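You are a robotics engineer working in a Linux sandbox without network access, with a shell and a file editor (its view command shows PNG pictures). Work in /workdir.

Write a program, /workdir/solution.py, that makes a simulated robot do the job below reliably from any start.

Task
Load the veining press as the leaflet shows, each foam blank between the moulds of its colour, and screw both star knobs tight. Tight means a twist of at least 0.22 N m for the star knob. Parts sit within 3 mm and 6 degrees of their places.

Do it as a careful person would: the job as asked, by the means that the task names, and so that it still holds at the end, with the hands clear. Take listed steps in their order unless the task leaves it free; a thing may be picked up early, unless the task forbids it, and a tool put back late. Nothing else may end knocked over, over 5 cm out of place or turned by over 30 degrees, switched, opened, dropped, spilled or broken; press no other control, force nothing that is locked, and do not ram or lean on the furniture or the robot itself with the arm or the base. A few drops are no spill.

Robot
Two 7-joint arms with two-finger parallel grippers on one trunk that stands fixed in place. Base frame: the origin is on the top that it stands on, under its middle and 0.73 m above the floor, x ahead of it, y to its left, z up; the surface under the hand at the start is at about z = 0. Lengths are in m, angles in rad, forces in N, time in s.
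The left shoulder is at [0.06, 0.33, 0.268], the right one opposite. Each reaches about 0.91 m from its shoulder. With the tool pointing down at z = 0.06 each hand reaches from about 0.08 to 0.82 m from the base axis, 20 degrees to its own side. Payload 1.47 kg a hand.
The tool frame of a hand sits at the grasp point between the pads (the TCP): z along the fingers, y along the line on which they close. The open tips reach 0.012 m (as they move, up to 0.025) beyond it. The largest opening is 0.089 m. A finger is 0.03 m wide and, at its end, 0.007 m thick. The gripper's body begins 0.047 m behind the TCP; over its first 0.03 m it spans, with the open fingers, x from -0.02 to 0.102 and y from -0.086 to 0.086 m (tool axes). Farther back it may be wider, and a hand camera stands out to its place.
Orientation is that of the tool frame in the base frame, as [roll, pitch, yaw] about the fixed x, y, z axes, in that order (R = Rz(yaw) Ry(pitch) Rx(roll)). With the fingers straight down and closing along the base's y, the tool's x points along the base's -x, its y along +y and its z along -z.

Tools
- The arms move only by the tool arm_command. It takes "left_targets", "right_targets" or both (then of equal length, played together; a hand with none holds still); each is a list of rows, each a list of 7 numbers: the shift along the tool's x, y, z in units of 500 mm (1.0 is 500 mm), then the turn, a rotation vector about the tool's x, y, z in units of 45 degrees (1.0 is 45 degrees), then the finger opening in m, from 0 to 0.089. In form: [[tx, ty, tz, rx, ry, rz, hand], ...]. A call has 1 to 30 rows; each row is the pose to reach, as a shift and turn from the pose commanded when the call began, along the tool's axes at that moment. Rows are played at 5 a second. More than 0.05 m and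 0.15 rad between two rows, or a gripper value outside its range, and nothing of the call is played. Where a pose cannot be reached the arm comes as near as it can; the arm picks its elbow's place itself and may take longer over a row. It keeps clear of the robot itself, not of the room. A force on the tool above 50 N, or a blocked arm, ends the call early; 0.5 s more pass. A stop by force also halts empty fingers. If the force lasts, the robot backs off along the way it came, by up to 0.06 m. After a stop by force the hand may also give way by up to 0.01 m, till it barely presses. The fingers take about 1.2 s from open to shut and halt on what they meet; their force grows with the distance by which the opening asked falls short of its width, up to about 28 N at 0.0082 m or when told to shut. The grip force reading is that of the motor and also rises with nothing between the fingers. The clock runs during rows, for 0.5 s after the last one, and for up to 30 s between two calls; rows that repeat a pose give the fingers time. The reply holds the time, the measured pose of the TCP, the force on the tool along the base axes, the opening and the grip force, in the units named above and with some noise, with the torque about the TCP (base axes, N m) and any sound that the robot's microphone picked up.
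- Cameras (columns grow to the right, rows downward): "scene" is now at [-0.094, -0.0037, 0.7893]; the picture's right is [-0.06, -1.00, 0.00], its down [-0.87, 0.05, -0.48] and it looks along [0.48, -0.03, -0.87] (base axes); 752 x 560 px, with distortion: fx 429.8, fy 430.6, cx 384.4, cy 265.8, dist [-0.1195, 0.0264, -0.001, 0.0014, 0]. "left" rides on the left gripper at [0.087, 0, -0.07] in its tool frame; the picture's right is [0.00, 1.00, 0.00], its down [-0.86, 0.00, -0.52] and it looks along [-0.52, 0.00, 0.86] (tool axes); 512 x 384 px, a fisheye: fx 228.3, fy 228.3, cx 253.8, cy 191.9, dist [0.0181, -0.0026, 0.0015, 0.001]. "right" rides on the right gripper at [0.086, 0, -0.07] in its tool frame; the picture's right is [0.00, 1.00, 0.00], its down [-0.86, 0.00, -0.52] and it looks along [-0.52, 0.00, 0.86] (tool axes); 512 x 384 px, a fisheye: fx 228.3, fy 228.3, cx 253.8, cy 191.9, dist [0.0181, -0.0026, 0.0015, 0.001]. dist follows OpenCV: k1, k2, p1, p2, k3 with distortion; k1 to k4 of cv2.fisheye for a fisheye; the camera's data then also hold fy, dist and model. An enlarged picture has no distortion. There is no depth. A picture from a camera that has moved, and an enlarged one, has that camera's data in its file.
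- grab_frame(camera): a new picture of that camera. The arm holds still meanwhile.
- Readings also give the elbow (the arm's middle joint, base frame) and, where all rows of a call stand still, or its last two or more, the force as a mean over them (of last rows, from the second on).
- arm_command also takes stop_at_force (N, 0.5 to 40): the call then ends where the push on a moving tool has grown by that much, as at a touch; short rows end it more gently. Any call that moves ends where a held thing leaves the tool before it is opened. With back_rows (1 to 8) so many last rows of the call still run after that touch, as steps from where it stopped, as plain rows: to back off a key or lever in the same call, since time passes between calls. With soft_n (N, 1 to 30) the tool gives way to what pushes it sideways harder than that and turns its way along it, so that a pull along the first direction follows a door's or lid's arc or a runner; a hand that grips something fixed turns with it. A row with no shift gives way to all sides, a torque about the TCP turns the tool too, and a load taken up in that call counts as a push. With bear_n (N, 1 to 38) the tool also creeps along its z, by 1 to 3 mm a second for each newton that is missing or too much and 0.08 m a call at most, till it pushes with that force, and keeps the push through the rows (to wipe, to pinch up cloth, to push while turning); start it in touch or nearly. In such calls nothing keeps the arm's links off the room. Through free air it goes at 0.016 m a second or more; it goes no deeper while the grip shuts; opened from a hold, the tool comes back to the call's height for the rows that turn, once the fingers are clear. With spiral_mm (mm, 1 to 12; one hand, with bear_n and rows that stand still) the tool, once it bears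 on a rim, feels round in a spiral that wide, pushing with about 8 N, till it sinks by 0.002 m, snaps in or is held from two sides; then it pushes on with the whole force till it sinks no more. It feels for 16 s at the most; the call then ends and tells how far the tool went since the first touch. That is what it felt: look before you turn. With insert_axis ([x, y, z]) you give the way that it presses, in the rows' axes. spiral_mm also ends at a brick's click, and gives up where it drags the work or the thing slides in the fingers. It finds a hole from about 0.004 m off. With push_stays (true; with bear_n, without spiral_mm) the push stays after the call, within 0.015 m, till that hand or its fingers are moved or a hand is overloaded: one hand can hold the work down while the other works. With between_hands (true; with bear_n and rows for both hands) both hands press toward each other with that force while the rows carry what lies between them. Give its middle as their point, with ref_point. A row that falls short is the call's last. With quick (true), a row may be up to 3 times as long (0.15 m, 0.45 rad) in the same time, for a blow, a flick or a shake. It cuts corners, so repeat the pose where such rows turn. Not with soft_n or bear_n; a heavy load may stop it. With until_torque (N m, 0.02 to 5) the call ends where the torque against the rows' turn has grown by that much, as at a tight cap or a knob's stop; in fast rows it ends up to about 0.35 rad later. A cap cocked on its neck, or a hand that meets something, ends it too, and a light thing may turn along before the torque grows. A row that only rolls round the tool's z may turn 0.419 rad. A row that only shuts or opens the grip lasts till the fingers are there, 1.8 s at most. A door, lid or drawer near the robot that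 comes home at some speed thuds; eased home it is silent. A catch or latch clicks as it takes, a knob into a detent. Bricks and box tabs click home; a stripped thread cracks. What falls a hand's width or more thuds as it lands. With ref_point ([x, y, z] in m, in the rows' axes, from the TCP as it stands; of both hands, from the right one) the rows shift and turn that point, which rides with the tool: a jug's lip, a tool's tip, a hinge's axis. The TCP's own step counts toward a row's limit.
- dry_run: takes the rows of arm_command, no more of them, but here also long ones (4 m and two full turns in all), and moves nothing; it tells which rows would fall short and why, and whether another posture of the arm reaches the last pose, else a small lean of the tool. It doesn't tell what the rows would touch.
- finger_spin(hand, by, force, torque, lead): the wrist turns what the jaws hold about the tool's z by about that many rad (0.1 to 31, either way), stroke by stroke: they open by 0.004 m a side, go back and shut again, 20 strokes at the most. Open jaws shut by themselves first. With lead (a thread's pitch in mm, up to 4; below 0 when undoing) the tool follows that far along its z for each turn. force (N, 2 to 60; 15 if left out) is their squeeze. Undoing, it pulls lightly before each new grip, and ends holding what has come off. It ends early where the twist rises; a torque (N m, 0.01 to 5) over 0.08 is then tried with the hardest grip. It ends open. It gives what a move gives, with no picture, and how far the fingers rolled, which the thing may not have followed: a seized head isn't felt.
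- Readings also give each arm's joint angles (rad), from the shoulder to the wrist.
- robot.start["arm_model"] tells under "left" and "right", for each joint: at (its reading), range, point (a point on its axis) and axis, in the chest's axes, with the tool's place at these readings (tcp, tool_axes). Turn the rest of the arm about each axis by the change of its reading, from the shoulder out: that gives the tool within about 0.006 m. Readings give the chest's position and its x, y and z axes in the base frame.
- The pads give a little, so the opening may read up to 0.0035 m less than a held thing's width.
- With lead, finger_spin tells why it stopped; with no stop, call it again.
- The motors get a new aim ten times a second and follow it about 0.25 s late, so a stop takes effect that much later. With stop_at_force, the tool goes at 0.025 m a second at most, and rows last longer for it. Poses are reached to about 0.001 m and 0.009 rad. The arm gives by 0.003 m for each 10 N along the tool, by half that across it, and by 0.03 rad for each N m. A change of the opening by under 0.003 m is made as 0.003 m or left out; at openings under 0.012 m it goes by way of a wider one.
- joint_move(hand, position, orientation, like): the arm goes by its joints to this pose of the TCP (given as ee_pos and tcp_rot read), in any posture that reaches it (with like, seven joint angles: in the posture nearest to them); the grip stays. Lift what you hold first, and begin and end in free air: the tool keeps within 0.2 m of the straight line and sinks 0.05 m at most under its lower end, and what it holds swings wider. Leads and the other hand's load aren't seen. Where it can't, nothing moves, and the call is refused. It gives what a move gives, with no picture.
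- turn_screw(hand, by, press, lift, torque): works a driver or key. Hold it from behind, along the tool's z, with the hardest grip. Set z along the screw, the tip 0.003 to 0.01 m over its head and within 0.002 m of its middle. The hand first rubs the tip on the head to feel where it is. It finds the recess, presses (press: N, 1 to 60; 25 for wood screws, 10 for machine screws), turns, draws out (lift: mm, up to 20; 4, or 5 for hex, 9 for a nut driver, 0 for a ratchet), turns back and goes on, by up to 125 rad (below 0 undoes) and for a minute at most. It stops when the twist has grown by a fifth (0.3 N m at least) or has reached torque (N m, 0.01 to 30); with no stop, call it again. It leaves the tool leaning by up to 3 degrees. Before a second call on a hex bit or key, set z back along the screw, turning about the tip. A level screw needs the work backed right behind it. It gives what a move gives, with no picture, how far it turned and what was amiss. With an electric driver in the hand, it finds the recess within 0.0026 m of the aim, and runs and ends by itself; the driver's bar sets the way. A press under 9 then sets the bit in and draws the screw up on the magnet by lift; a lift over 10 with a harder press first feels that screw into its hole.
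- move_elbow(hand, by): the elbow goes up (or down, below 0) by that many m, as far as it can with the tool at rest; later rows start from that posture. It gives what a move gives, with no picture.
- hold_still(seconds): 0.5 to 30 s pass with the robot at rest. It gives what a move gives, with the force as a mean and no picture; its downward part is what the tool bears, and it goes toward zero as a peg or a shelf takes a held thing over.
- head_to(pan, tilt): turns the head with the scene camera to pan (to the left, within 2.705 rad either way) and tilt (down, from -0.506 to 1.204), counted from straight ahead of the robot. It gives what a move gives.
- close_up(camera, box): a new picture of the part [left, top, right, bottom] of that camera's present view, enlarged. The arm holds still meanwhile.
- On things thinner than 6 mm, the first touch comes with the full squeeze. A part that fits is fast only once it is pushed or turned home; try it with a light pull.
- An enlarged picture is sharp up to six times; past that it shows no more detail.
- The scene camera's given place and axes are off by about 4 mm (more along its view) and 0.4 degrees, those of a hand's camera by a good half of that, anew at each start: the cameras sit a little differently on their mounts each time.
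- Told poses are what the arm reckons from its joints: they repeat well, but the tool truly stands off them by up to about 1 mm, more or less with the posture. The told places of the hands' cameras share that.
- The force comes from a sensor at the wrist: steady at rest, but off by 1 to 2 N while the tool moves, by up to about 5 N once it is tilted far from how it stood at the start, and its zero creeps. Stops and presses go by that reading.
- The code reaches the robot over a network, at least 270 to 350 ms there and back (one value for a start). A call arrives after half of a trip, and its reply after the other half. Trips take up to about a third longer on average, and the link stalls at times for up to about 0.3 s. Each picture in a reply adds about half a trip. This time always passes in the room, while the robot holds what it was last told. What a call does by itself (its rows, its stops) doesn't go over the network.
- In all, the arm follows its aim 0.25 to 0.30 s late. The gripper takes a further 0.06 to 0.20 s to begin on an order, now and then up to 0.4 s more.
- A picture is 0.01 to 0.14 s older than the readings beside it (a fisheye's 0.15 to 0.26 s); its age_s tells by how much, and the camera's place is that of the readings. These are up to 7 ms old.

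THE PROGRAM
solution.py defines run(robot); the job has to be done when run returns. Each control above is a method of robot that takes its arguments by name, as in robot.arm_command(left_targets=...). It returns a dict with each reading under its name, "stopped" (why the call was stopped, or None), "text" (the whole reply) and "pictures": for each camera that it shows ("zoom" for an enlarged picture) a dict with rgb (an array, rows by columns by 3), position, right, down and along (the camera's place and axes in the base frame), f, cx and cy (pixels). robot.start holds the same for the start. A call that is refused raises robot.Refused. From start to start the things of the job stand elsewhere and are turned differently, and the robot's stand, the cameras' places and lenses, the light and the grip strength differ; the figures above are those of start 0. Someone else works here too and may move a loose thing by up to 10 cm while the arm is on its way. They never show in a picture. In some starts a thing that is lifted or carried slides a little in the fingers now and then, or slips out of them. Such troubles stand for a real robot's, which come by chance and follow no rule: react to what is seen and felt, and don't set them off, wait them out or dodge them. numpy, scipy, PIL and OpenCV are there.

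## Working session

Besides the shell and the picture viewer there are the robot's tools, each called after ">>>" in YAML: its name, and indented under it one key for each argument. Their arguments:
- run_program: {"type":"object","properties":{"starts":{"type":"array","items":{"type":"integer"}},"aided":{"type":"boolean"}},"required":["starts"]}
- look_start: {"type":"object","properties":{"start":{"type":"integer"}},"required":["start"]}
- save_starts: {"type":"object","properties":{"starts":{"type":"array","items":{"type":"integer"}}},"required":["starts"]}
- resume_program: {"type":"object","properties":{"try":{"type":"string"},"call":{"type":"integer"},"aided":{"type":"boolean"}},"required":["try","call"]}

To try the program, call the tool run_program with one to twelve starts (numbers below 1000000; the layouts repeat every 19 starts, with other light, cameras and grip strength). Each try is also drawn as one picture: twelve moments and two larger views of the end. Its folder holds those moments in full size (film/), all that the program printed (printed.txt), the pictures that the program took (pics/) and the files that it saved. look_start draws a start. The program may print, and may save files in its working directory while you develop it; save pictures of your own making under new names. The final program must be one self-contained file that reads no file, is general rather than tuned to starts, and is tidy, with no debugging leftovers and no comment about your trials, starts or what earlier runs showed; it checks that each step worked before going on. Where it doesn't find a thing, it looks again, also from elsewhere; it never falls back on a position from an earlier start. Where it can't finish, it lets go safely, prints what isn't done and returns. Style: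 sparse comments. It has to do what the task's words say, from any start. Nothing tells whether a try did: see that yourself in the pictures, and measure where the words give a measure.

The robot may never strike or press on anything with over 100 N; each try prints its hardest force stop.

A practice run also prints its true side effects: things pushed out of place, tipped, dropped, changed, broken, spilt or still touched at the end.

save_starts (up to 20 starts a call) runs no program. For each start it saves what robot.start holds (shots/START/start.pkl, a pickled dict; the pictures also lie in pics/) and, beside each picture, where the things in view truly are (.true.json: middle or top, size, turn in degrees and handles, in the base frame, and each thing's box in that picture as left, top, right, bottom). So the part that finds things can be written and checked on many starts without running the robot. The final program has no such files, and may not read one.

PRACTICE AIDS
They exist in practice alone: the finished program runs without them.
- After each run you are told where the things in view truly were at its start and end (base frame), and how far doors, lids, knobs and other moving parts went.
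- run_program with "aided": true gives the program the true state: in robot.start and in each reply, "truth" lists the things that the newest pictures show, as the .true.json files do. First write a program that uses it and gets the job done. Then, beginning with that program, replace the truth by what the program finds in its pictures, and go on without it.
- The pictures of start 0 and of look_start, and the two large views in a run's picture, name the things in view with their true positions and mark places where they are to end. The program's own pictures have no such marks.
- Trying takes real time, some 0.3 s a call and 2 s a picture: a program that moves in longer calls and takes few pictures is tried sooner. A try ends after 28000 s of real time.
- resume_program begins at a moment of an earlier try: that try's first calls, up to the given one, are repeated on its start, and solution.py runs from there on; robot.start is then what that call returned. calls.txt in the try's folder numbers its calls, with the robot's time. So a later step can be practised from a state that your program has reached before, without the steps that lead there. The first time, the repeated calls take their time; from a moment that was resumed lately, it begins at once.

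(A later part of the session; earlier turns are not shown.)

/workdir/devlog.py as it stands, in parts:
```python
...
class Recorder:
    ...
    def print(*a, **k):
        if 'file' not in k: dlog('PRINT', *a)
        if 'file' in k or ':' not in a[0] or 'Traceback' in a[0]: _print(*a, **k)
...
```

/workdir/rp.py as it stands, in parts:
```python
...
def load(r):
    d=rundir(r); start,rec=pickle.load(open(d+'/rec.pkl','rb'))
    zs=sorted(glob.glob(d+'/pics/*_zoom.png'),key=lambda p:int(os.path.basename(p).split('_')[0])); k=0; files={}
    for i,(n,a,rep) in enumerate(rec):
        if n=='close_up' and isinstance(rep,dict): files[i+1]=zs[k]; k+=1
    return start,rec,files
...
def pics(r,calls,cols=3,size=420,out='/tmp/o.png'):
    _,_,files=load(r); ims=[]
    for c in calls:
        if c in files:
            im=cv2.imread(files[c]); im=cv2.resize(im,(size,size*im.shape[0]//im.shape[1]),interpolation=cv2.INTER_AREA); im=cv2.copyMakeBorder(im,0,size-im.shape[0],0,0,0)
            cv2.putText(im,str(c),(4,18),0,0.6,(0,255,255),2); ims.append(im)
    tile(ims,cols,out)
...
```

```bash
cd /workdir && ls && wc -l src/*.py && cat build.sh && cat lg.sh && ./lg.sh 037_103 | head -80
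```

```text
build.sh
c1.npy
dev.py
dev.txt
devlog.py
ed.py
ev.py
exp.py
fuzz.py
hs.py
kin.py
lg.sh
m1.png
m2.png
m3.png
m_base.py
m_parts.py
meas.py
mfit.py
mkresume.py
mont.py
pics
resume.py
rp.py
runs
shots
solution.py
src
src_v0
src_v1
src_v2
src_v3
src_v4
src_v5
start0
stats.py
t.py
t1.py
t2.py
t3.py
t4.py
t5.py
t6.py
t7.py
tv.py
x1.py
x2.py
x3.py
x4.py
xcore.py
xik.py
   334 src/a_shapes.py
   419 src/b_vision.py
   294 src/c_arm.py
   470 src/d_rig.py
   827 src/e_task.py
  2344 total
#!/bin/bash
# usage: build.sh [extra files]  -> solution.py
cd /workdir && cat src/[a-z]_*.py "$@" > solution.py && python -c "import ast;ast.parse(open('solution.py').read())"
#!/bin/bash
# lg.sh RUN [from-call to-call [width]]: short log, or the full one in a range of calls (Q=1 keeps joints)
f=/workdir/runs/${1%%_*}_start${1##*_}/dev.txt
if [ -z "$2" ]; then grep 'PRINT\|SHIFT\|TIGHT\|REFUSED' $f | sed 's/  */ /g' | uniq -f2 | cut -c1-130
else awk -v a=$2 -v b=$3 '$1>=a && $1<=b' $f | grep -v ' miss ' | sed 's/stop_at_force/saf/; s/  */ /g; s/stopped in row//' | { [ -z "$Q" ] && sed 's/q \[[^]]*\] //' || cat; } | uniq -f2 | cut -c1-${4:-150}; fi
 105 189.4 SHIFT petal blank False
 120 226.0 SHIFT bar True
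 124 230.5 PRINT placing the petal blank: the petal blank is not where it was
 137 245.3 SHIFT audit 3
 380 732.5 TIGHT False 0.0 [ 0.31 -0.09 0.06]
 395 753.2 TIGHT True 0.0 [-0.27 -0.52 0.37]
 435 869.8 TIGHT True 0.0 [-0.04 -0.28 0.46]
 450 890.6 TIGHT True -0.01 [0.14 0.03 0.34]
 455 899.2 PRINT The press is loaded and both knobs are tight.
```

```bash
cd /workdir && ./lg.sh 037_103 95 175 140; ls runs/037_start103 runs/037_start103/film
```

```text
 96 173.8 base [283.84 99.06 6.17] r[ 0. 0. -1.01]
 96 173.8 mould leaf blank [0.98 0.62]
 97 176.5 . arm_c r 1 [268.6 137.2 79. ] F [-0.2, 0.0, 0.2] Mz 0.0 w 0.0288 12.6 
 98 178.6 . arm_c r 5 {'saf': 4} [268.4 136.3 64.1] F [-0.3, -0.1, 0.0] Mz -0.01 w 0.0288 12.7 
 99 180.4 . arm_c r 1 [268.8 136.9 64.5] F [-0.3, -0.2, 0.1] Mz 0.0 w 0.0352 0.1 
 100 182.3 . arm_c r 5 [269. 136.6 139.1] F [-0.4, 0.1, -0.1] Mz 0.0 w 0.0352 0.2 
 102 182.3 base [283.88 99.69 6.37] r[0. 0. 0.01]
 102 182.3 SEAT leaf blank [0.22 0.47 0.33] r[-13.99 5.26 8.59]
 102 182.3 MARK advance 
 103 186.9 . joint r [ 370.1 -320.4 300.2] F [-0.3, -0.4, 0.0] Mz 0.01 w 0.0352 0.1 
 104 189.4 . joint l [358. 195.6 189.6] F [0.0, 0.4, 0.2] Mz 0.0 w 0.0652 0.0 
 105 189.4 gather missing ['petal blank']
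 105 189.4 inspect bar True [389.01 211.41 12.68] r[ 2.63 -229.33 20.93]
 105 189.4 MARK advance 
 105 189.4 SHIFT petal blank False
 106 194.3 . joint l [382.8 211.6 139.9] F [0.1, 0.3, 0.0] Mz -0.02 w 0.0652 0.1 
 107 195.6 . arm_c l 1 [383.4 211.7 140.1] F [-0.1, 0.0, 0.1] Mz -0.01 w 0.0612 0.1 
 108 195.6 gather missing ['petal blank']
 108 195.6 inspect bar True [388.77 211.15 13.42] r[ 9.36 -249.06 19.3 ]
 109 197.5 . arm_c l 1 [376.9 210.5 126.7] F [-0.1, 0.2, 0.1] Mz -0.01 w 0.0612 0.0 
 110 201.0 . arm_c l 4 {'saf': 5} [376.6 210.6 61.3] F [-0.2, 0.2, 0.0] Mz -0.01 w 0.0612 0.1 
 111 205.3 . arm_c l 17 {'saf': 5} [383.4 210.8 37.9] F [-0.1, 0.2, 0.0] Mz -0.01 w 0.0612 0.0 
 112 206.8 . arm_c l 1 [383.3 210.7 37.9] F [-0.3, 0.0, 0.0] Mz -0.01 w 0.052 27.9 
 113 209.1 . arm_c l 7 [382.9 210.4 143.9] F [0.1, 0.3, -1.0] Mz -0.02 w 0.052 28.1 
 113 209.1 picked bar left cost 4.85 lean 0.25 open 0.061 hold [ 0.12 -0.66 25.07] r[2220.99 2217.55 -0.82]
 114 214.6 . joint l [428.8 340.4 136.9] F [-0.3, -0.1, -0.8] Mz 0.0 w 0.052 27.9 
 116 214.6 hold 1.0 [ 1.99 -0.67 -25.96] r[ -0.95 -11.28 1572.32]
 117 216.7 . arm_c l 1 [429.5 339. 123. ] F [-0.1, 0.2, -0.8] Mz 0.0 w 0.052 27.6 
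 118 222.5 . arm_c l 13 {'saf': 4} [430. 338.2 32.3] F [-0.4, -0.1, 0.8] Mz 0.0 w 0.052 28.2  13 (left hand): the force on the tool changed 
 119 223.7 . arm_c l 1 [430.1 338.2 32.2] F [-0.2, 0.0, 0.1] Mz 0.0 w 0.0592 0.0 
 120 226.0 . arm_c l 7 [429.8 338.6 133.8] F [-0.1, 0.1, 0.0] Mz -0.01 w 0.0592 0.1 
 120 226.0 SHIFT bar True
 120 226.0 MARK advance 
 121 229.1 . joint l [349.2 287.2 133.5] F [-0.1, -0.2, 0.2] Mz 0.0 w 0.0592 0.0 
 122 230.5 . arm_c l 1 [349.3 287.2 133.6] F [-0.2, 0.0, 0.1] Mz -0.01 w 0.0423 0.1 
 123 230.5 veins -0.1315
 123 230.5 gather missing []
 124 230.5 scrutinize petal blank 0.0 False
 124 230.5 veins -0.0006
 124 230.5 gather (['petal blank'],) missing []
 124 230.5 inspect petal blank False [341.63 287.5 15.99] r[ 0. 0. -31.44]
 124 230.5 PRINT placing the petal blank: the petal blank is not where it was
 124 230.5 MARK regroup 
 125 234.0 . arm_c l 1 [349.3 287. 135.6] F [-0.1, -0.1, -0.1] Mz -0.01 w 0.0423 0.0 
 125 234.0 MARK advance 
 126 235.9 . joint l [262.3 137. 170. ] F [-0.1, 0.1, -0.2] Mz -0.01 w 0.0423 0.1 
 128 235.9 base [284.78 101.01 5.89] r[0. 0. 0.57]
 128 235.9 SEAT lower leaf mould [ 0.04 -0.49 -0.07] r[-2.16 0.28 -2.78]
 129 238.4 . joint l [263.6 63.7 170.1] F [0.1, 0.3, 0.4] Mz -0.01 w 0.0423 0.1 
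 131 238.4 base [284.77 101.02 6.06] r[0. 0. 0.64]
 131 238.4 SEAT lower petal mould [ 0.81 -0.43 0.32] r[-0.76 -1.21 -1.96]
 132 241.4 . joint l [263.4 138.3 169.7] F [0.1, 0.1, 0.4] Mz -0.01 w 0.0423 0.0 
 134 241.4 base [284.84 101.14 6.03] r[0. 0. 0.25]
 134 241.4 SEAT leaf blank [1.18 0.98 3.47] r[-3.21 0.85 27.11]
 135 245.3 . joint l [284.6 116.4 169.9] F [-0.3, 0.2, 0.0] Mz -0.01 w 0.0423 0.0 
 137 245.3 base [284.72 101.24 6.39] r[ 0. 0. -1.04]
 137 245.3 SEAT leaf blank [-0.09 0.62 -0.17] r[1.65 0.45 7.61]
 137 245.3 SHIFT audit 3
 137 245.3 MARK advance 
 138 250.0 . joint l [363.4 287.4 139. ] F [0.0, 0.3, 0.0] Mz 0.0 w 0.0423 0.1 
 139 250.0 veins -0.0678
 139 250.0 veins -0.0002
 139 250.0 gather missing []
 140 250.0 veins -0.0007
 140 250.0 inspect petal blank True [378.93 287.48 5.98] r[ 0. 0. -3134.42]
 141 252.3 . arm_c l 1 [362.3 286.6 123.2] F [0.2, -0.1, 0.0] Mz 0.0 w 0.0423 0.1 
 142 260.0 . arm_c l 24 {'saf': 3} [363.2 286.8 32.4] F [0.1, 0.0, 0.7] Mz 0.01 w 0.0423 0.0  24 (left hand): the force on the tool changed 
 143 261.1 . arm_c l 1 [362.1 287.6 32.5] F [0.0, 0.1, 0.0] Mz 0.01 w 0.0423 0.4 
 144 263.1 . arm_c l 4 [362.6 287.6 33.4] F [-0.1, 0.0, 0.2] Mz 0.0 w 0.0324 8.7 
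 145 265.4 . arm_c l 7 [362.7 287.4 140.2] F [0.0, 0.0, 0.0] Mz 0.0 w 0.0324 8.0 
 145 265.4 picked petal blank left cost 3.63 lean 0.21 open 0.042 hold [21.69 0.18 23.41] r[ -6.2 -2931.59 1.51]
 146 268.9 . joint l [302.1 63.2 139.4] F [0.3, -0.4, 0.2] Mz 0.0 w 0.0324 8.8 
 147 268.9 hold 0.99 [-20.61 1.78 -23.1 ] r[ -0.02 209.75 -8.16]
 149 268.9 base [285.13 101.33 5.77] r[0. 0. 0.12]
 149 268.9 mould petal blank [0.98 1. ]
 150 271.7 . arm_c l 1 [300.6 62.2 140. ] F [0.1, 0.1, 0.0] Mz -0.02 w 0.0324 8.6 
 151 274.9 . arm_c l 3 {'saf': 6} [300.6 63.4 80.6] F [-0.2, 0.1, 0.2] Mz -0.01 w 0.0324 8.4 
 152 274.9 hold 0.9 [-19.89 1.27 -23.2 ] r[ -0.74 209.72 -9.38]
 154 274.9 base [285.33 101.2 6.07] r[ 0. 0. -1.35]
 154 274.9 mould petal blank [0.96 0.64]
 155 278.0 . arm_c l 1 [300.6 63.3 80.9] F [0.0, 0.1, 0.3] Mz -0.01 w 0.0324 8.7 
 156 280.2 . arm_c l 5 {'saf': 4} [300.9 63. 64.5] F [-0.3, 0.0, 0.0] Mz -0.01 w 0.0324 8.7 
 157 281.4 . arm_c l 1 [301. 62.8 64.8] F [-0.1, -0.2, 0.1] Mz 0.0 w 0.0396 0.0 
 158 283.3 . arm_c l 5 [299.9 62.7 138.8] F [0.1, 0.2, 0.0] Mz -0.01 w 0.0396 0.1 
 160 283.3 base [285.28 101.24 5.54] r[ 0. 0. -0.87]
 160 283.3 SEAT petal blank [0.71 0.42 0.75] r[-24.91 -8.21 -26.6 ]
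 160 283.3 MARK advance 
 161 288.4 . joint l [245.1 368.8 139.5] F [0.2, 0.4, 0.2] Mz 0.02 w 0.0396 0.0 
 162 290.1 . arm_c l 1 [245.2 368.7 139.4] F [0.0, 0.2, 0.0] Mz 0.01 w 0.0624 0.1 
 163 290.1 veins -0.3305
 163 290.1 gather missing []
 164 290.1 veins -0.8144
 164 290.1 inspect upper leaf mould True [239.34 370.87 6.03] r[ 0. 0. -0.59]
 165 292.4 . arm_c l 1 [244.9 371.2 120.1] F [0.0, 0.0, 0.0] Mz 0.01 w 0.0624 0.1 
 166 298.9 . arm_c l 19 {'saf': 5} [245.5 370.8 40.9] F [0.0, 0.3, 0.0] Mz 0.02 w 0.0624 0.1 
 167 300.4 . arm_c l 1 [245.6 370.8 41. ] F [0.0, 0.3, 0.8] Mz 0.02 w 0.048 28.0 
 168 302.6 . arm_c l 7 [244.7 370.3 146.9] F [0.1, 0.2, -0.7] Mz 0.01 w 0.048 27.7 
 168 302.6 picked upper leaf mould left cost 3.82 lean 0.26 open 0.062 hold [ 3.09 -0.01 35.4 ] r[3112.77 0.58 -413.29]
 169 304.6 . joint l [291.4 137.4 146.7] F [0.2, 0.5, -0.7] Mz 0.02 w 0.048 28.1 
 170 304.6 hold 0.97 [ -2.98 -0.59 -35.09] r[ -409.76 1.85 -3113.64]
 172 304.6 base [284.15 101.08 6.01] r[ 0. 0. -1.01]
 172 304.6 mould upper leaf mould [0.99 0.86]
 173 307.7 . arm_c l 1 [291.5 137.5 146.5] F [0.2, 0.1, -0.6] Mz 0.01 w 0.048 27.4 
 174 310.9 . arm_c l 3 {'saf': 6} [290.8 137.5 88.8] F [-0.1, 0.2, -0.3] Mz 0.02 w 0.048 27.9 
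 175 310.9 hold 0.97 [ -2.79 -0.67 -35.14] r[ 408.29 -1.28 3113.99]
runs/037_start103:
calls.txt
dev.txt
film
film.png
pics
printed.txt
rec.pkl
solution.py
states.pkl

runs/037_start103/film:
00_0s.png
01_47s.png
02_79s.png
03_122s.png
04_152s.png
05_217s.png
06_275s.png
07_380s.png
08_475s.png
09_654s.png
10_767s.png
11_899s.png
```

```bash
cd /workdir && for i in $(seq 104 114); do echo "== $i"; ./lg.sh 037_$i | grep -v TIGHT; done
```

```text
== 104
 38 75.6 PRINT placing the lower leaf mould: the lower leaf mould slipped out
 43 79.1 SHIFT audit 0
 43 79.1 PRINT placing the lower leaf mould: there is no clear way
 43 79.1 SHIFT audit 0
 74 133.6 PRINT placing the lower petal mould: the fingers missed the lower petal mould
 78 138.7 SHIFT audit 1
 81 142.6 PRINT placing the lower petal mould: the lower petal mould is not where it was
 84 148.6 SHIFT audit 1
 287 503.5 PRINT placing the washer: the fingers missed the washer
 288 505.6 SHIFT audit 10
 452 871.9 PRINT The press is loaded and both knobs are tight.
== 105
 414 817.0 PRINT The press is loaded and both knobs are tight.
== 106
 230 412.9 PRINT placing the bar: the bar slipped out
 240 425.7 SHIFT audit 8
 446 892.4 PRINT The press is loaded and both knobs are tight.
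== 107
 189 318.1 PRINT placing the sleeve: the sleeve does not show in the fingers
 201 336.4 SHIFT audit 6
 265 473.4 PRINT placing the bar: the bar does not sit right
 267 475.1 SHIFT audit 9
 452 895.3 PRINT The press is loaded and both knobs are tight.
== 108
 107 187.1 PRINT placing the petal blank: the petal blank slipped out
 119 198.7 SHIFT audit 3
 440 865.2 PRINT The press is loaded and both knobs are tight.
== 109
 427 830.1 PRINT The press is loaded and both knobs are tight.
== 110
 216 390.0 PRINT placing the sleeve: the fingers missed the sleeve
 223 397.3 SHIFT audit 7
 243 449.2 SHIFT sleeve True
 457 946.3 PRINT The press is loaded and both knobs are tight.
== 111
 142 231.4 PRINT placing the petal blank: the petal blank does not sit right
 154 250.0 PRINT placing the petal blank: the petal blank cannot be taken as planned
 162 271.9 SHIFT nudge petal blank True
 184 299.5 SHIFT audit 4
 190 313.5 PRINT placing the upper leaf mould: the fingers met something over the upper leaf mould
 203 328.3 SHIFT audit 4
 209 337.9 PRINT placing the upper leaf mould: the upper leaf mould is not where it was
 229 366.1 SHIFT audit 4
 508 965.3 PRINT The press is loaded and both knobs are tight.
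== 112
 159 265.7 PRINT placing the upper petal mould: the upper petal mould slipped out
 171 277.5 SHIFT audit 5
 243 409.2 PRINT placing the bar: the bar slipped out
 253 424.5 SHIFT audit 8
 460 899.1 PRINT The press is loaded and both knobs are tight.
== 113
 38 74.5 PRINT placing the lower leaf mould: the lower leaf mould slipped out
 43 78.4 SHIFT audit 0
 447 845.9 PRINT The press is loaded and both knobs are tight.
== 114
 411 810.9 PRINT The press is loaded and both knobs are tight.
```

```bash
cd /workdir && ls runs/037_start103/pics | sed -n 1,400p | grep png | awk 'NR>=55 && NR<=110' | tr '\n' ' '; sed -n 1,60p rp.py
```

```text
150_zoom.png 151_zoom.png 154_zoom.png 155_zoom.png 157_zoom.png 158_zoom.png 161_zoom.png 162_zoom.png 164_zoom.png 165_zoom.png 167_zoom.png 168_zoom.png 176_zoom.png 177_zoom.png 178_zoom.png 182_zoom.png 183_zoom.png 184_zoom.png 189_zoom.png 190_zoom.png 194_zoom.png 195_zoom.png 201_zoom.png 202_zoom.png 204_zoom.png 207_zoom.png 208_zoom.png 209_zoom.png 214_zoom.png 215_zoom.png 219_zoom.png 220_zoom.png 226_zoom.png 227_zoom.png 229_zoom.png 232_zoom.png 233_zoom.png 234_zoom.png 239_zoom.png 240_zoom.png 245_zoom.png 246_zoom.png 253_zoom.png 254_zoom.png 255_zoom.png 261_zoom.png 262_zoom.png 265_zoom.png 266_zoom.png 273_zoom.png 274_zoom.png 275_zoom.png 282_zoom.png 283_zoom.png 287_zoom.png 295_zoom.png """offline helpers: load a try's record and pictures"""
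from tv import *
import pickle,os
def rundir(r): a,b=r.split('_'); return f'/workdir/runs/{a}_start{b}'
def load(r):
    d=rundir(r); start,rec=pickle.load(open(d+'/rec.pkl','rb'))
    zs=sorted(glob.glob(d+'/pics/*_zoom.png'),key=lambda p:int(os.path.basename(p).split('_')[0])); k=0; files={}
    for i,(n,a,rep) in enumerate(rec):
        if n=='close_up' and isinstance(rep,dict): files[i+1]=zs[k]; k+=1
    return start,rec,files
class Refused(Exception): pass
class End(BaseException): pass
class Replay:
    Refused=Refused
    def __init__(s,r,upto=10**9):
        s.start,s.rec,s.files=load(r); s.n=0; s.upto=upto
    def __getattr__(s,name):
        def f(**k):
            if s.n>=min(len(s.rec),s.upto): raise End
            n,a,rep=s.rec[s.n]; s.n+=1
            if n!=name: print('DIVERGED at',s.n,n,name); raise End
            if isinstance(rep,str): raise Refused(rep)
            if n=='close_up': rep['pictures']['zoom']['rgb']=cv2.imread(s.files[s.n])[:,:,::-1].copy()
            return rep
        return f
def pics(r,calls,cols=3,size=420,out='/tmp/o.png'):
    _,_,files=load(r); ims=[]
    for c in calls:
        if c in files:
            im=cv2.imread(files[c]); im=cv2.resize(im,(size,size*im.shape[0]//im.shape[1]),interpolation=cv2.INTER_AREA); im=cv2.copyMakeBorder(im,0,size-im.shape[0],0,0,0)
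            cv2.putText(im,str(c),(4,18),0,0.6,(0,255,255),2); ims.append(im)
    tile(ims,cols,out)
def tile(ims,cols=3,out='/tmp/o.png'):
    ims=ims+[np.zeros_like(ims[0])]*(-len(ims)%cols)
    cv2.imwrite(out,np.vstack([np.hstack(ims[i:i+cols]) for i in range(0,len(ims),cols)]))
def state(r,call):
    R=Replay(r); job=Job(R); st=pickle.load(open(rundir(r)+'/states.pkl','rb'))[call]
    for n,a,rep in R.rec[:call]:
        if isinstance(rep,dict): job.rig.state.update(rep)
    src=open('/workdir/devlog.py').read(); ns=dict(globals()); exec(src[src.index('def restore'):src.index('def marked')],ns)
    ns['restore'](job,st); R.n=call
    return job
def at(r,mark,call):
    """job with the state of a mark, its readings brought up to a call, the replay set to go on from there"""
    job=state(r,mark); R=job.rig.robot
    for n,a,rep in R.rec[mark:call]:
        if isinstance(rep,dict): job.rig.state.update(rep)
    R.n=call
    for a in job.rig.arms.values(): a.aim=a.tool
    return job
class Book:
    """the pictures of a try as Shots, and the poses in its log"""
    def __init__(s,r):
        s.start,s.rec,s.files=load(r); s.states=pickle.load(open(rundir(r)+'/states.pkl','rb')); s.last=s.states[max(s.states)]; s.lines=open(rundir(r)+'/dev.txt').read().splitlines()
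    def shot(s,call):
        n,a,rep=s.rec[call-1]; cam=a['camera']; pic={**rep['pictures']['zoom'],'rgb':cv2.imread(s.files[call])[:,:,::-1].copy()}
        if cam=='scene': return Shot(pic,s.last['scene'],s.last['casts'][cam])
        st=next(r for _,_,r in s.rec[call-1::-1] if isinstance(r,dict) and cam+'_ee_pos' in r)
        tool=pose(st[cam+'_ee_pos'],Rotation.from_euler('xyz',st[cam+'_tcp_rot']).as_matrix())
        return Shot(pic,tool@s.last['arms'][cam][0]@inverse(tool),s.last['casts'][cam],[x.at(tool) for x in hand_solids(st[cam+'_gripper_width'])])
```

```bash
cd /workdir && ./build.sh && cat > t.py <<'E'
from rp import *
_,_,f=load('037_103'); print([c for c in f if 95<c<165])
pics('037_103',[104,105,123,124,139,140,147,159,160],3,380)
E
python t.py
```

```text
[96, 101, 102, 105, 108, 115, 116, 123, 124, 127, 128, 130, 131, 133, 134, 136, 137, 139, 140, 147, 148, 149, 152, 153, 154, 159, 160, 163, 164]
```

View /tmp/o.png

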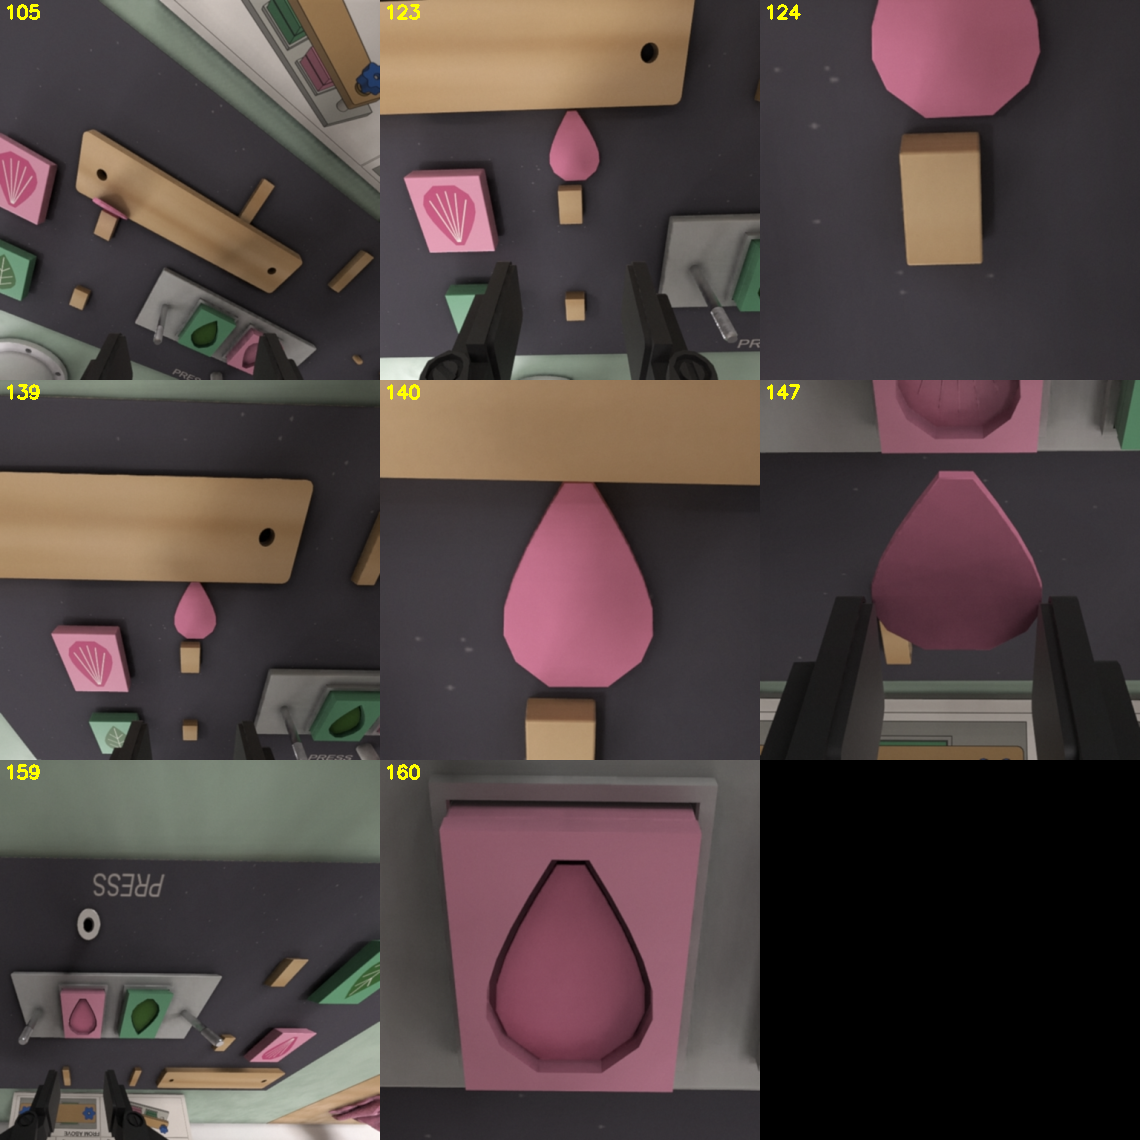

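```bash
cd /workdir && ls shots | tr '\n' ' '; ls shots/8 shots/8/pics; python - <<'E'
import json,glob
for f in sorted(glob.glob('shots/8/pics/*scene*.true.json')):
    d=json.load(open(f))
    L=d if isinstance(d,list) else d.get('things',d)
    for t in L:
        s=json.dumps(t)
        if 'blank' in s or 'bar' in s: print(s[:400])
E
ls -d runs/*_start{8,27,46,65,84,103} 2>/dev/null
```

```text
0 1 10 11 12 13 14 15 16 17 18 2 3 4 5 6 7 8 9 shots/8:
pics
start.pkl

shots/8/pics:
000_left.json
000_left.png
000_left.true.json
000_right.json
000_right.png
000_right.true.json
000_scene.json
000_scene.png
000_scene.true.json
{"name": "leaf blank", "centre": [0.239, 0.29, 0.017], "size": [0.029, 0.045, 0.002], "yaw": -90.0, "tilt": 0, "foot_top_z": [0.016, 0.018], "box": [267, 269, 281, 288]}
{"name": "petal blank", "centre": [0.341, 0.287, 0.017], "size": [0.033, 0.045, 0.002], "yaw": -93.0, "tilt": 4, "foot_top_z": [0.015, 0.019], "box": [282, 232, 297, 245]}
{"name": "press bar", "centre": [0.383, 0.209, 0.023], "size": [0.23, 0.052, 0.012], "yaw": -84.0, "tilt": 8, "foot_top_z": [0.006, 0.039], "box": [274, 207, 382, 239]}
runs/012_start8
runs/013_start8
runs/016_start27
runs/019_start46
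runs/022_start46
runs/026_start65
runs/027_start65
runs/032_start84
runs/037_start103
```

```bash
cd /workdir && for r in 013_8 016_27 022_46 026_65 027_65 032_84; do echo "== $r"; grep -a 'petal blank\|SHIFT bar\|inspect bar' runs/${r%%_*}_start${r##*_}/dev.txt | sed 's/  */ /g' | cut -c1-120 | head -9; done; ./lg.sh 037_103 0 22 130
cat > t.py <<'E'
import cv2,glob,numpy as np
fs=sorted(glob.glob('runs/037_start103/film/*.png'))[:6]
ims=[cv2.imread(f) for f in fs]; print(ims[0].shape)
E
python t.py
```

```text
== 013_8
 40 105.8 thing petal blank [341.81 286.74 15.98] r[ 0. 0. -49.39]
 117 226.4 MARK fill petal blank
 117 226.4 SHIFT petal blank False
 120 232.9 inspect bar True [389.21 209.93 12.28] r[ 0.08 -235.66 34.13]
 133 260.3 SHIFT bar True
 133 260.3 MARK fill petal blank
 137 264.9 inspect petal blank True [345.87 285.65 15.98] r[-0. 0. 29.35]
 141 275.9 picked petal blank left cost 0.12 lean 0.0 open 0.047 hold [-6.81 -0.1 23.05] r[3135.98 -5.28 -7.83]
 156 294.9 SEAT petal blank [ 0.5 -0.71 -0.84] r[ 0.5 1.78 -8.31]
== 016_27
 6 7.8 gather missing ['lower leaf mould', 'upper leaf mould', 'petal blank']
 29 81.3 gather missing ['petal blank']
 31 86.0 gather missing ['petal blank']
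 33 93.2 thing petal blank [340.75 285.33 16.01] r[ -0. 0. -52.24]
 110 213.9 MARK fill petal blank
 110 213.9 SHIFT petal blank False
 110 213.9 SHIFT drag petal blank False
 114 222.4 inspect bar True [388.28 209.45 12.34] r[ -1.54 -230.77 17.82]
 128 255.8 SHIFT bar True
== 022_46
 100 0.0 MARK fill petal blank
 100 0.0 SHIFT petal blank False
 104 199.0 inspect bar True [385.55 210.46 12.39] r[ 1.59 -232.68 43.21]
 118 228.7 SHIFT bar True
 118 228.7 MARK fill petal blank
 122 233.2 inspect petal blank True [344.13 286.65 16.01] r[ 0. 0. -13.17]
 127 245.7 picked petal blank left cost 0.16 lean 0.0 open 0.042 hold [-7.88 -0.29 19.13] r[3140.96 -9.16 -7.85]
 142 263.0 SEAT petal blank [ 0.35 -0.18 -1.26] r[ 1.06 -0.95 1.31]
 231 403.9 inspect bar True [427.01 344.64 6.02] r[ -0. 0. -17.43]
== 026_65
 6 8.6 gather missing ['lower leaf mould', 'upper leaf mould', 'petal blank']
 29 71.5 thing petal blank [341.07 285.73 15.99] r[ 0. 0. -27.68]
 106 193.5 MARK fill petal blank
 106 193.5 SHIFT petal blank False
 106 193.5 SHIFT bar False
 110 202.2 scrutinize petal blank 0.88 [346.08 294.13 25.15] r[-313.6 956.24 -444.53]
 110 202.2 inspect petal blank True [346.08 294.13 25.15] r[-313.6 956.24 -444.53]
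 119 233.2 scrutinize petal blank 0.0 False
 119 233.2 gather (['petal blank'],) missing []
== 027_65
 6 8.6 gather missing ['lower leaf mould', 'upper leaf mould', 'petal blank']
 31 70.9 gather missing ['petal blank']
 33 76.4 gather missing ['petal blank']
 35 84.4 thing petal blank [341.05 286.34 15.98] r[ 0. 0. -50.07]
 154 323.6 MARK fill petal blank
 157 327.0 scrutinize petal blank 0.73 [351.68 280.26 17.22] r[-256.89 -985.26 374.8 ]
 159 333.2 scrutinize petal blank 0.67 [355.67 282.77 25.3 ] r[ 1.04 1044.21 506.77]
 159 333.2 cross petal blank 0.73 0.92 [354.05 282.84 28.42] r[ -30.23 1569.69 30.85]
 159 333.2 inspect petal blank True [354.05 282.84 28.42] r[ -30.23 1569.69 30.85]
== 032_84
 6 7.5 gather missing ['lower leaf mould', 'upper leaf mould', 'petal blank']
 32 68.2 gather missing ['petal blank']
 34 72.7 gather missing ['petal blank']
 36 80.4 thing petal blank [342.01 286.54 15.98] r[ 0. 0. -61.1]
 172 333.5 gather missing ['petal blank']
 172 333.5 inspect bar True [388.96 209.43 12.7 ] r[ 0.75 -219.26 21.36]
 172 333.5 SHIFT petal blank False
 175 339.9 gather missing ['petal blank']
 175 339.9 inspect bar True [388.61 209.63 12.66] r[ 3.4 -207.56 20.03]
 1 3.2 . joint l [370.4 519.9 299.8] F [0.4, 0.5, 0.4] Mz -0.01 w 0.0888 0.1 
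 2 7.5 . joint r [ 369.8 -320.1 299.8] F [0.2, -0.1, -0.1] Mz 0.01 w 0.0888 0.0 
 6 7.5 veins -0.0888
 6 7.5 veins -0.0827
 6 7.5 veins -0.0049
 6 7.5 veins 0.0013
 6 7.5 gather missing ['lower leaf mould', 'upper leaf mould', 'petal blank']
 9 23.7 . joint r [217.6 119.4 205.4] F [0.0, -0.2, -0.2] Mz 0.0 w 0.0888 0.0 
 11 27.7 . joint r [281.4 69.9 140.6] F [-0.1, 0.2, -0.2] Mz 0.0 w 0.0888 0.2 
 13 30.9 . joint r [248.8 101.9 141.2] F [-0.1, -0.1, -0.1] Mz 0.0 w 0.0888 0.1 
 15 34.2 . joint r [282. 130.2 141.1] F [0.0, -0.1, -0.4] Mz 0.01 w 0.0888 0.0 
 17 37.3 . joint r [302. 96.7 166.3] F [-0.2, 0.0, -0.2] Mz 0.01 w 0.0888 0.1 
 18 37.3 calib right [ 1.25 -0.67 -2.59 2.41 -1.04 -3.33 -1.85 1.86 2.31] med [0.14 0.49] [284.06 99.31 6. ] r[ 0. 0. -0.29]
 19 41.2 . joint r [ 369.7 -318.2 299.6] F [-0.1, 0.1, -0.1] Mz 0.0 w 0.0888 0.0 
 20 44.2 . joint l [214.2 79.2 206.5] F [-0.1, 0.3, -0.3] Mz -0.01 w 0.0888 0.0 
 22 47.1 . joint l [286.7 133.9 140.3] F [-0.1, 0.0, -0.1] Mz -0.01 w 0.0888 0.0 
(400, 640, 3)
```

```bash
cd /workdir && ./lg.sh 037_103 23 60 120 | grep -v 'veins\|base' | head -50; cat > t.py <<'E'
import cv2,glob,numpy as np
fs=sorted(glob.glob('runs/037_start103/film/*.png'))[:6]
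ims=[cv2.imread(f) for f in fs]
cv2.imwrite('/tmp/o.png',np.vstack([np.hstack(ims[i:i+2]) for i in (0,2,4)]))
E
python t.py
```

```text
 24 50.2 . joint l [247.5 102.7 141. ] F [-0.1, 0.2, 0.0] Mz -0.01 w 0.0888 0.0 
 26 53.5 . joint l [286.3 73.6 141. ] F [-0.1, 0.1, 0.1] Mz 0.0 w 0.0888 0.0 
 28 56.6 . joint l [307.6 100.6 165.9] F [0.0, 0.3, 0.2] Mz -0.01 w 0.0888 0.1 
 29 56.6 calib left [ 2.43 0.83 1.27 -0.42 0.3 -1.89 0.13 2.88 1.28] med [0.19 0.45] [284.77 101.08 6. ] r[ 0. 0. -0.08]
 30 63.1 . joint l [252.8 440.9 220.3] F [0.1, 0.0, 0.3] Mz -0.01 w 0.0888 0.1 
 31 63.1 gather missing []
 31 63.1 thing board [325.64 100.3 -0.01] r[ 0. 0. -3.41]
 31 63.1 thing lower petal mould [337.59 455.91 5.34] r[ 0. -0. 4.63]
 31 63.1 thing upper petal mould [337.62 370.74 5.98] r[0. 0. 5.71]
 31 63.1 thing bar [382.7 209.91 17.49] r[ 78.78 -144.95 114.89]
 31 63.1 thing knob [ 240.47 -255.5 5.98] r[ 0. 0. 196.46]
 31 63.1 thing knob [ 340.23 -238.07 5.98] r[0. 0. 4.01]
 31 63.1 thing washer [ 239.79 -153.64 13.99] r[ -0. -0. 149.99]
 31 63.1 thing washer [ 339.63 -153.16 13.99] r[ -0. -0. -134.7]
 31 63.1 thing leaf blank [238.04 290.43 15.98] r[-0. 0. -8.67]
 31 63.1 thing sleeve [ 459.91 -179.61 5.98] r[ -0. -0. -153.24]
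 31 63.1 thing sleeve [202.07 67.55 5.98] r[ -0. -0. -52.53]
 31 63.1 thing lower leaf mould [239.9 455.87 5.35] r[ 0. -0. 0.26]
 31 63.1 thing upper leaf mould [239.72 370.71 5.99] r[ 0. 0. -1.3]
 31 63.1 thing petal blank [341.63 287.5 15.99] r[ 0. 0. -31.44]
 31 63.1 casts {'scene': array([0.03, 0.02]), 'left': array([-0. , 0.04]), 'right': array([0.03, 0.01])} scene [-1.79 0.
 31 63.1 MARK advance 
 32 68.8 . joint l [239.7 456.2 124.2] F [0.2, 0.2, -0.1] Mz 0.0 w 0.0888 0.0 
 33 70.2 . arm_c l 1 [239.8 456.2 124.4] F [0.2, 0.2, 0.0] Mz -0.01 w 0.0721 0.0 
 34 70.2 gather missing []
 35 70.2 inspect lower leaf mould True [239.68 455.81 5.38] r[-0. 0. 1.24]
 36 72.7 . arm_c l 1 [239.3 455.2 115. ] F [-0.3, 0.4, 0.2] Mz 0.0 w 0.0721 0.0 
 37 79.2 . arm_c l 20 {'saf': 5} [240.2 455.8 34.5] F [0.1, 0.0, 0.1] Mz 0.0 w 0.0721 0.1 
 38 80.8 . arm_c l 1 [240.2 455.9 34.7] F [0.1, 0.1, 0.6] Mz -0.01 w 0.058 28.0 
 39 83.1 . arm_c l 7 [238.8 455.6 141. ] F [0.0, 0.1, -0.7] Mz -0.01 w 0.058 27.9 
 39 83.1 picked lower leaf mould left cost 2.76 lean 0.0 open 0.072 hold [-0.29 -0.66 29.32] r[2221.39 2219.06 12.87]
 40 85.9 . joint l [285.1 137.9 140.9] F [0.1, 0.1, -0.2] Mz -0.01 w 0.058 28.2 
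 41 85.9 hold 0.96 [ -0.32 1.28 -28.45] r[ -8.37 -1.03 1570.51]
 44 88.7 . arm_c l 1 [284.3 138.3 140.8] F [-0.2, 0.2, -0.5] Mz -0.01 w 0.058 27.4 
 45 92.4 . arm_c l 4 {'saf': 6} [283.6 137.6 69.2] F [-0.1, 0.1, -0.2] Mz -0.01 w 0.058 27.8 
 46 92.4 hold 0.92 [ -0.06 1.04 -28.44] r[ -7.53 0.1 1572.86]
 49 95.1 . arm_c l 1 [283.7 137.4 69.5] F [-0.1, 0.1, -0.1] Mz 0.0 w 0.058 27.7 
 50 98.6 . arm_c l 10 {'saf': 4} [283.8 137.6 46.9] F [0.1, -0.1, 0.2] Mz -0.01 w 0.058 27.3  10 (left hand): the force 
 51 99.8 . arm_c l 1 [283.8 137.7 46.8] F [-0.1, 0.1, -0.2] Mz 0.0 w 0.0652 0.0 
 52 101.9 . arm_c l 6 [282.8 138.4 131.5] F [-0.2, 0.1, -0.4] Mz 0.0 w 0.0652 0.0 
 54 101.9 SEAT lower leaf mould [ 0.09 -0.33 0.14] r[ 1.55 -0.13 -1.65]
 54 101.9 MARK advance 
 55 105.5 . joint l [339.6 455.8 132. ] F [0.0, 0.2, -0.2] Mz -0.01 w 0.0652 0.1 
 56 106.7 . arm_c l 1 [339.6 456. 132. ] F [0.0, 0.0, 0.1] Mz -0.01 w 0.0721 0.0 
 57 106.7 gather missing []
 58 106.7 inspect lower petal mould True [339.85 455.47 5.38] r[-0. 0. 1.4]
 59 109.0 . arm_c l 1 [339.8 456. 114.8] F [0.0, -0.1, -0.3] Mz 0.0 w 0.0724 0.0 
 60 115.6 . arm_c l 20 {'saf': 5} [340.1 455.5 34.1] F [0.0, 0.1, -0.1] Mz 0.0 w 0.0721 0.1 
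```

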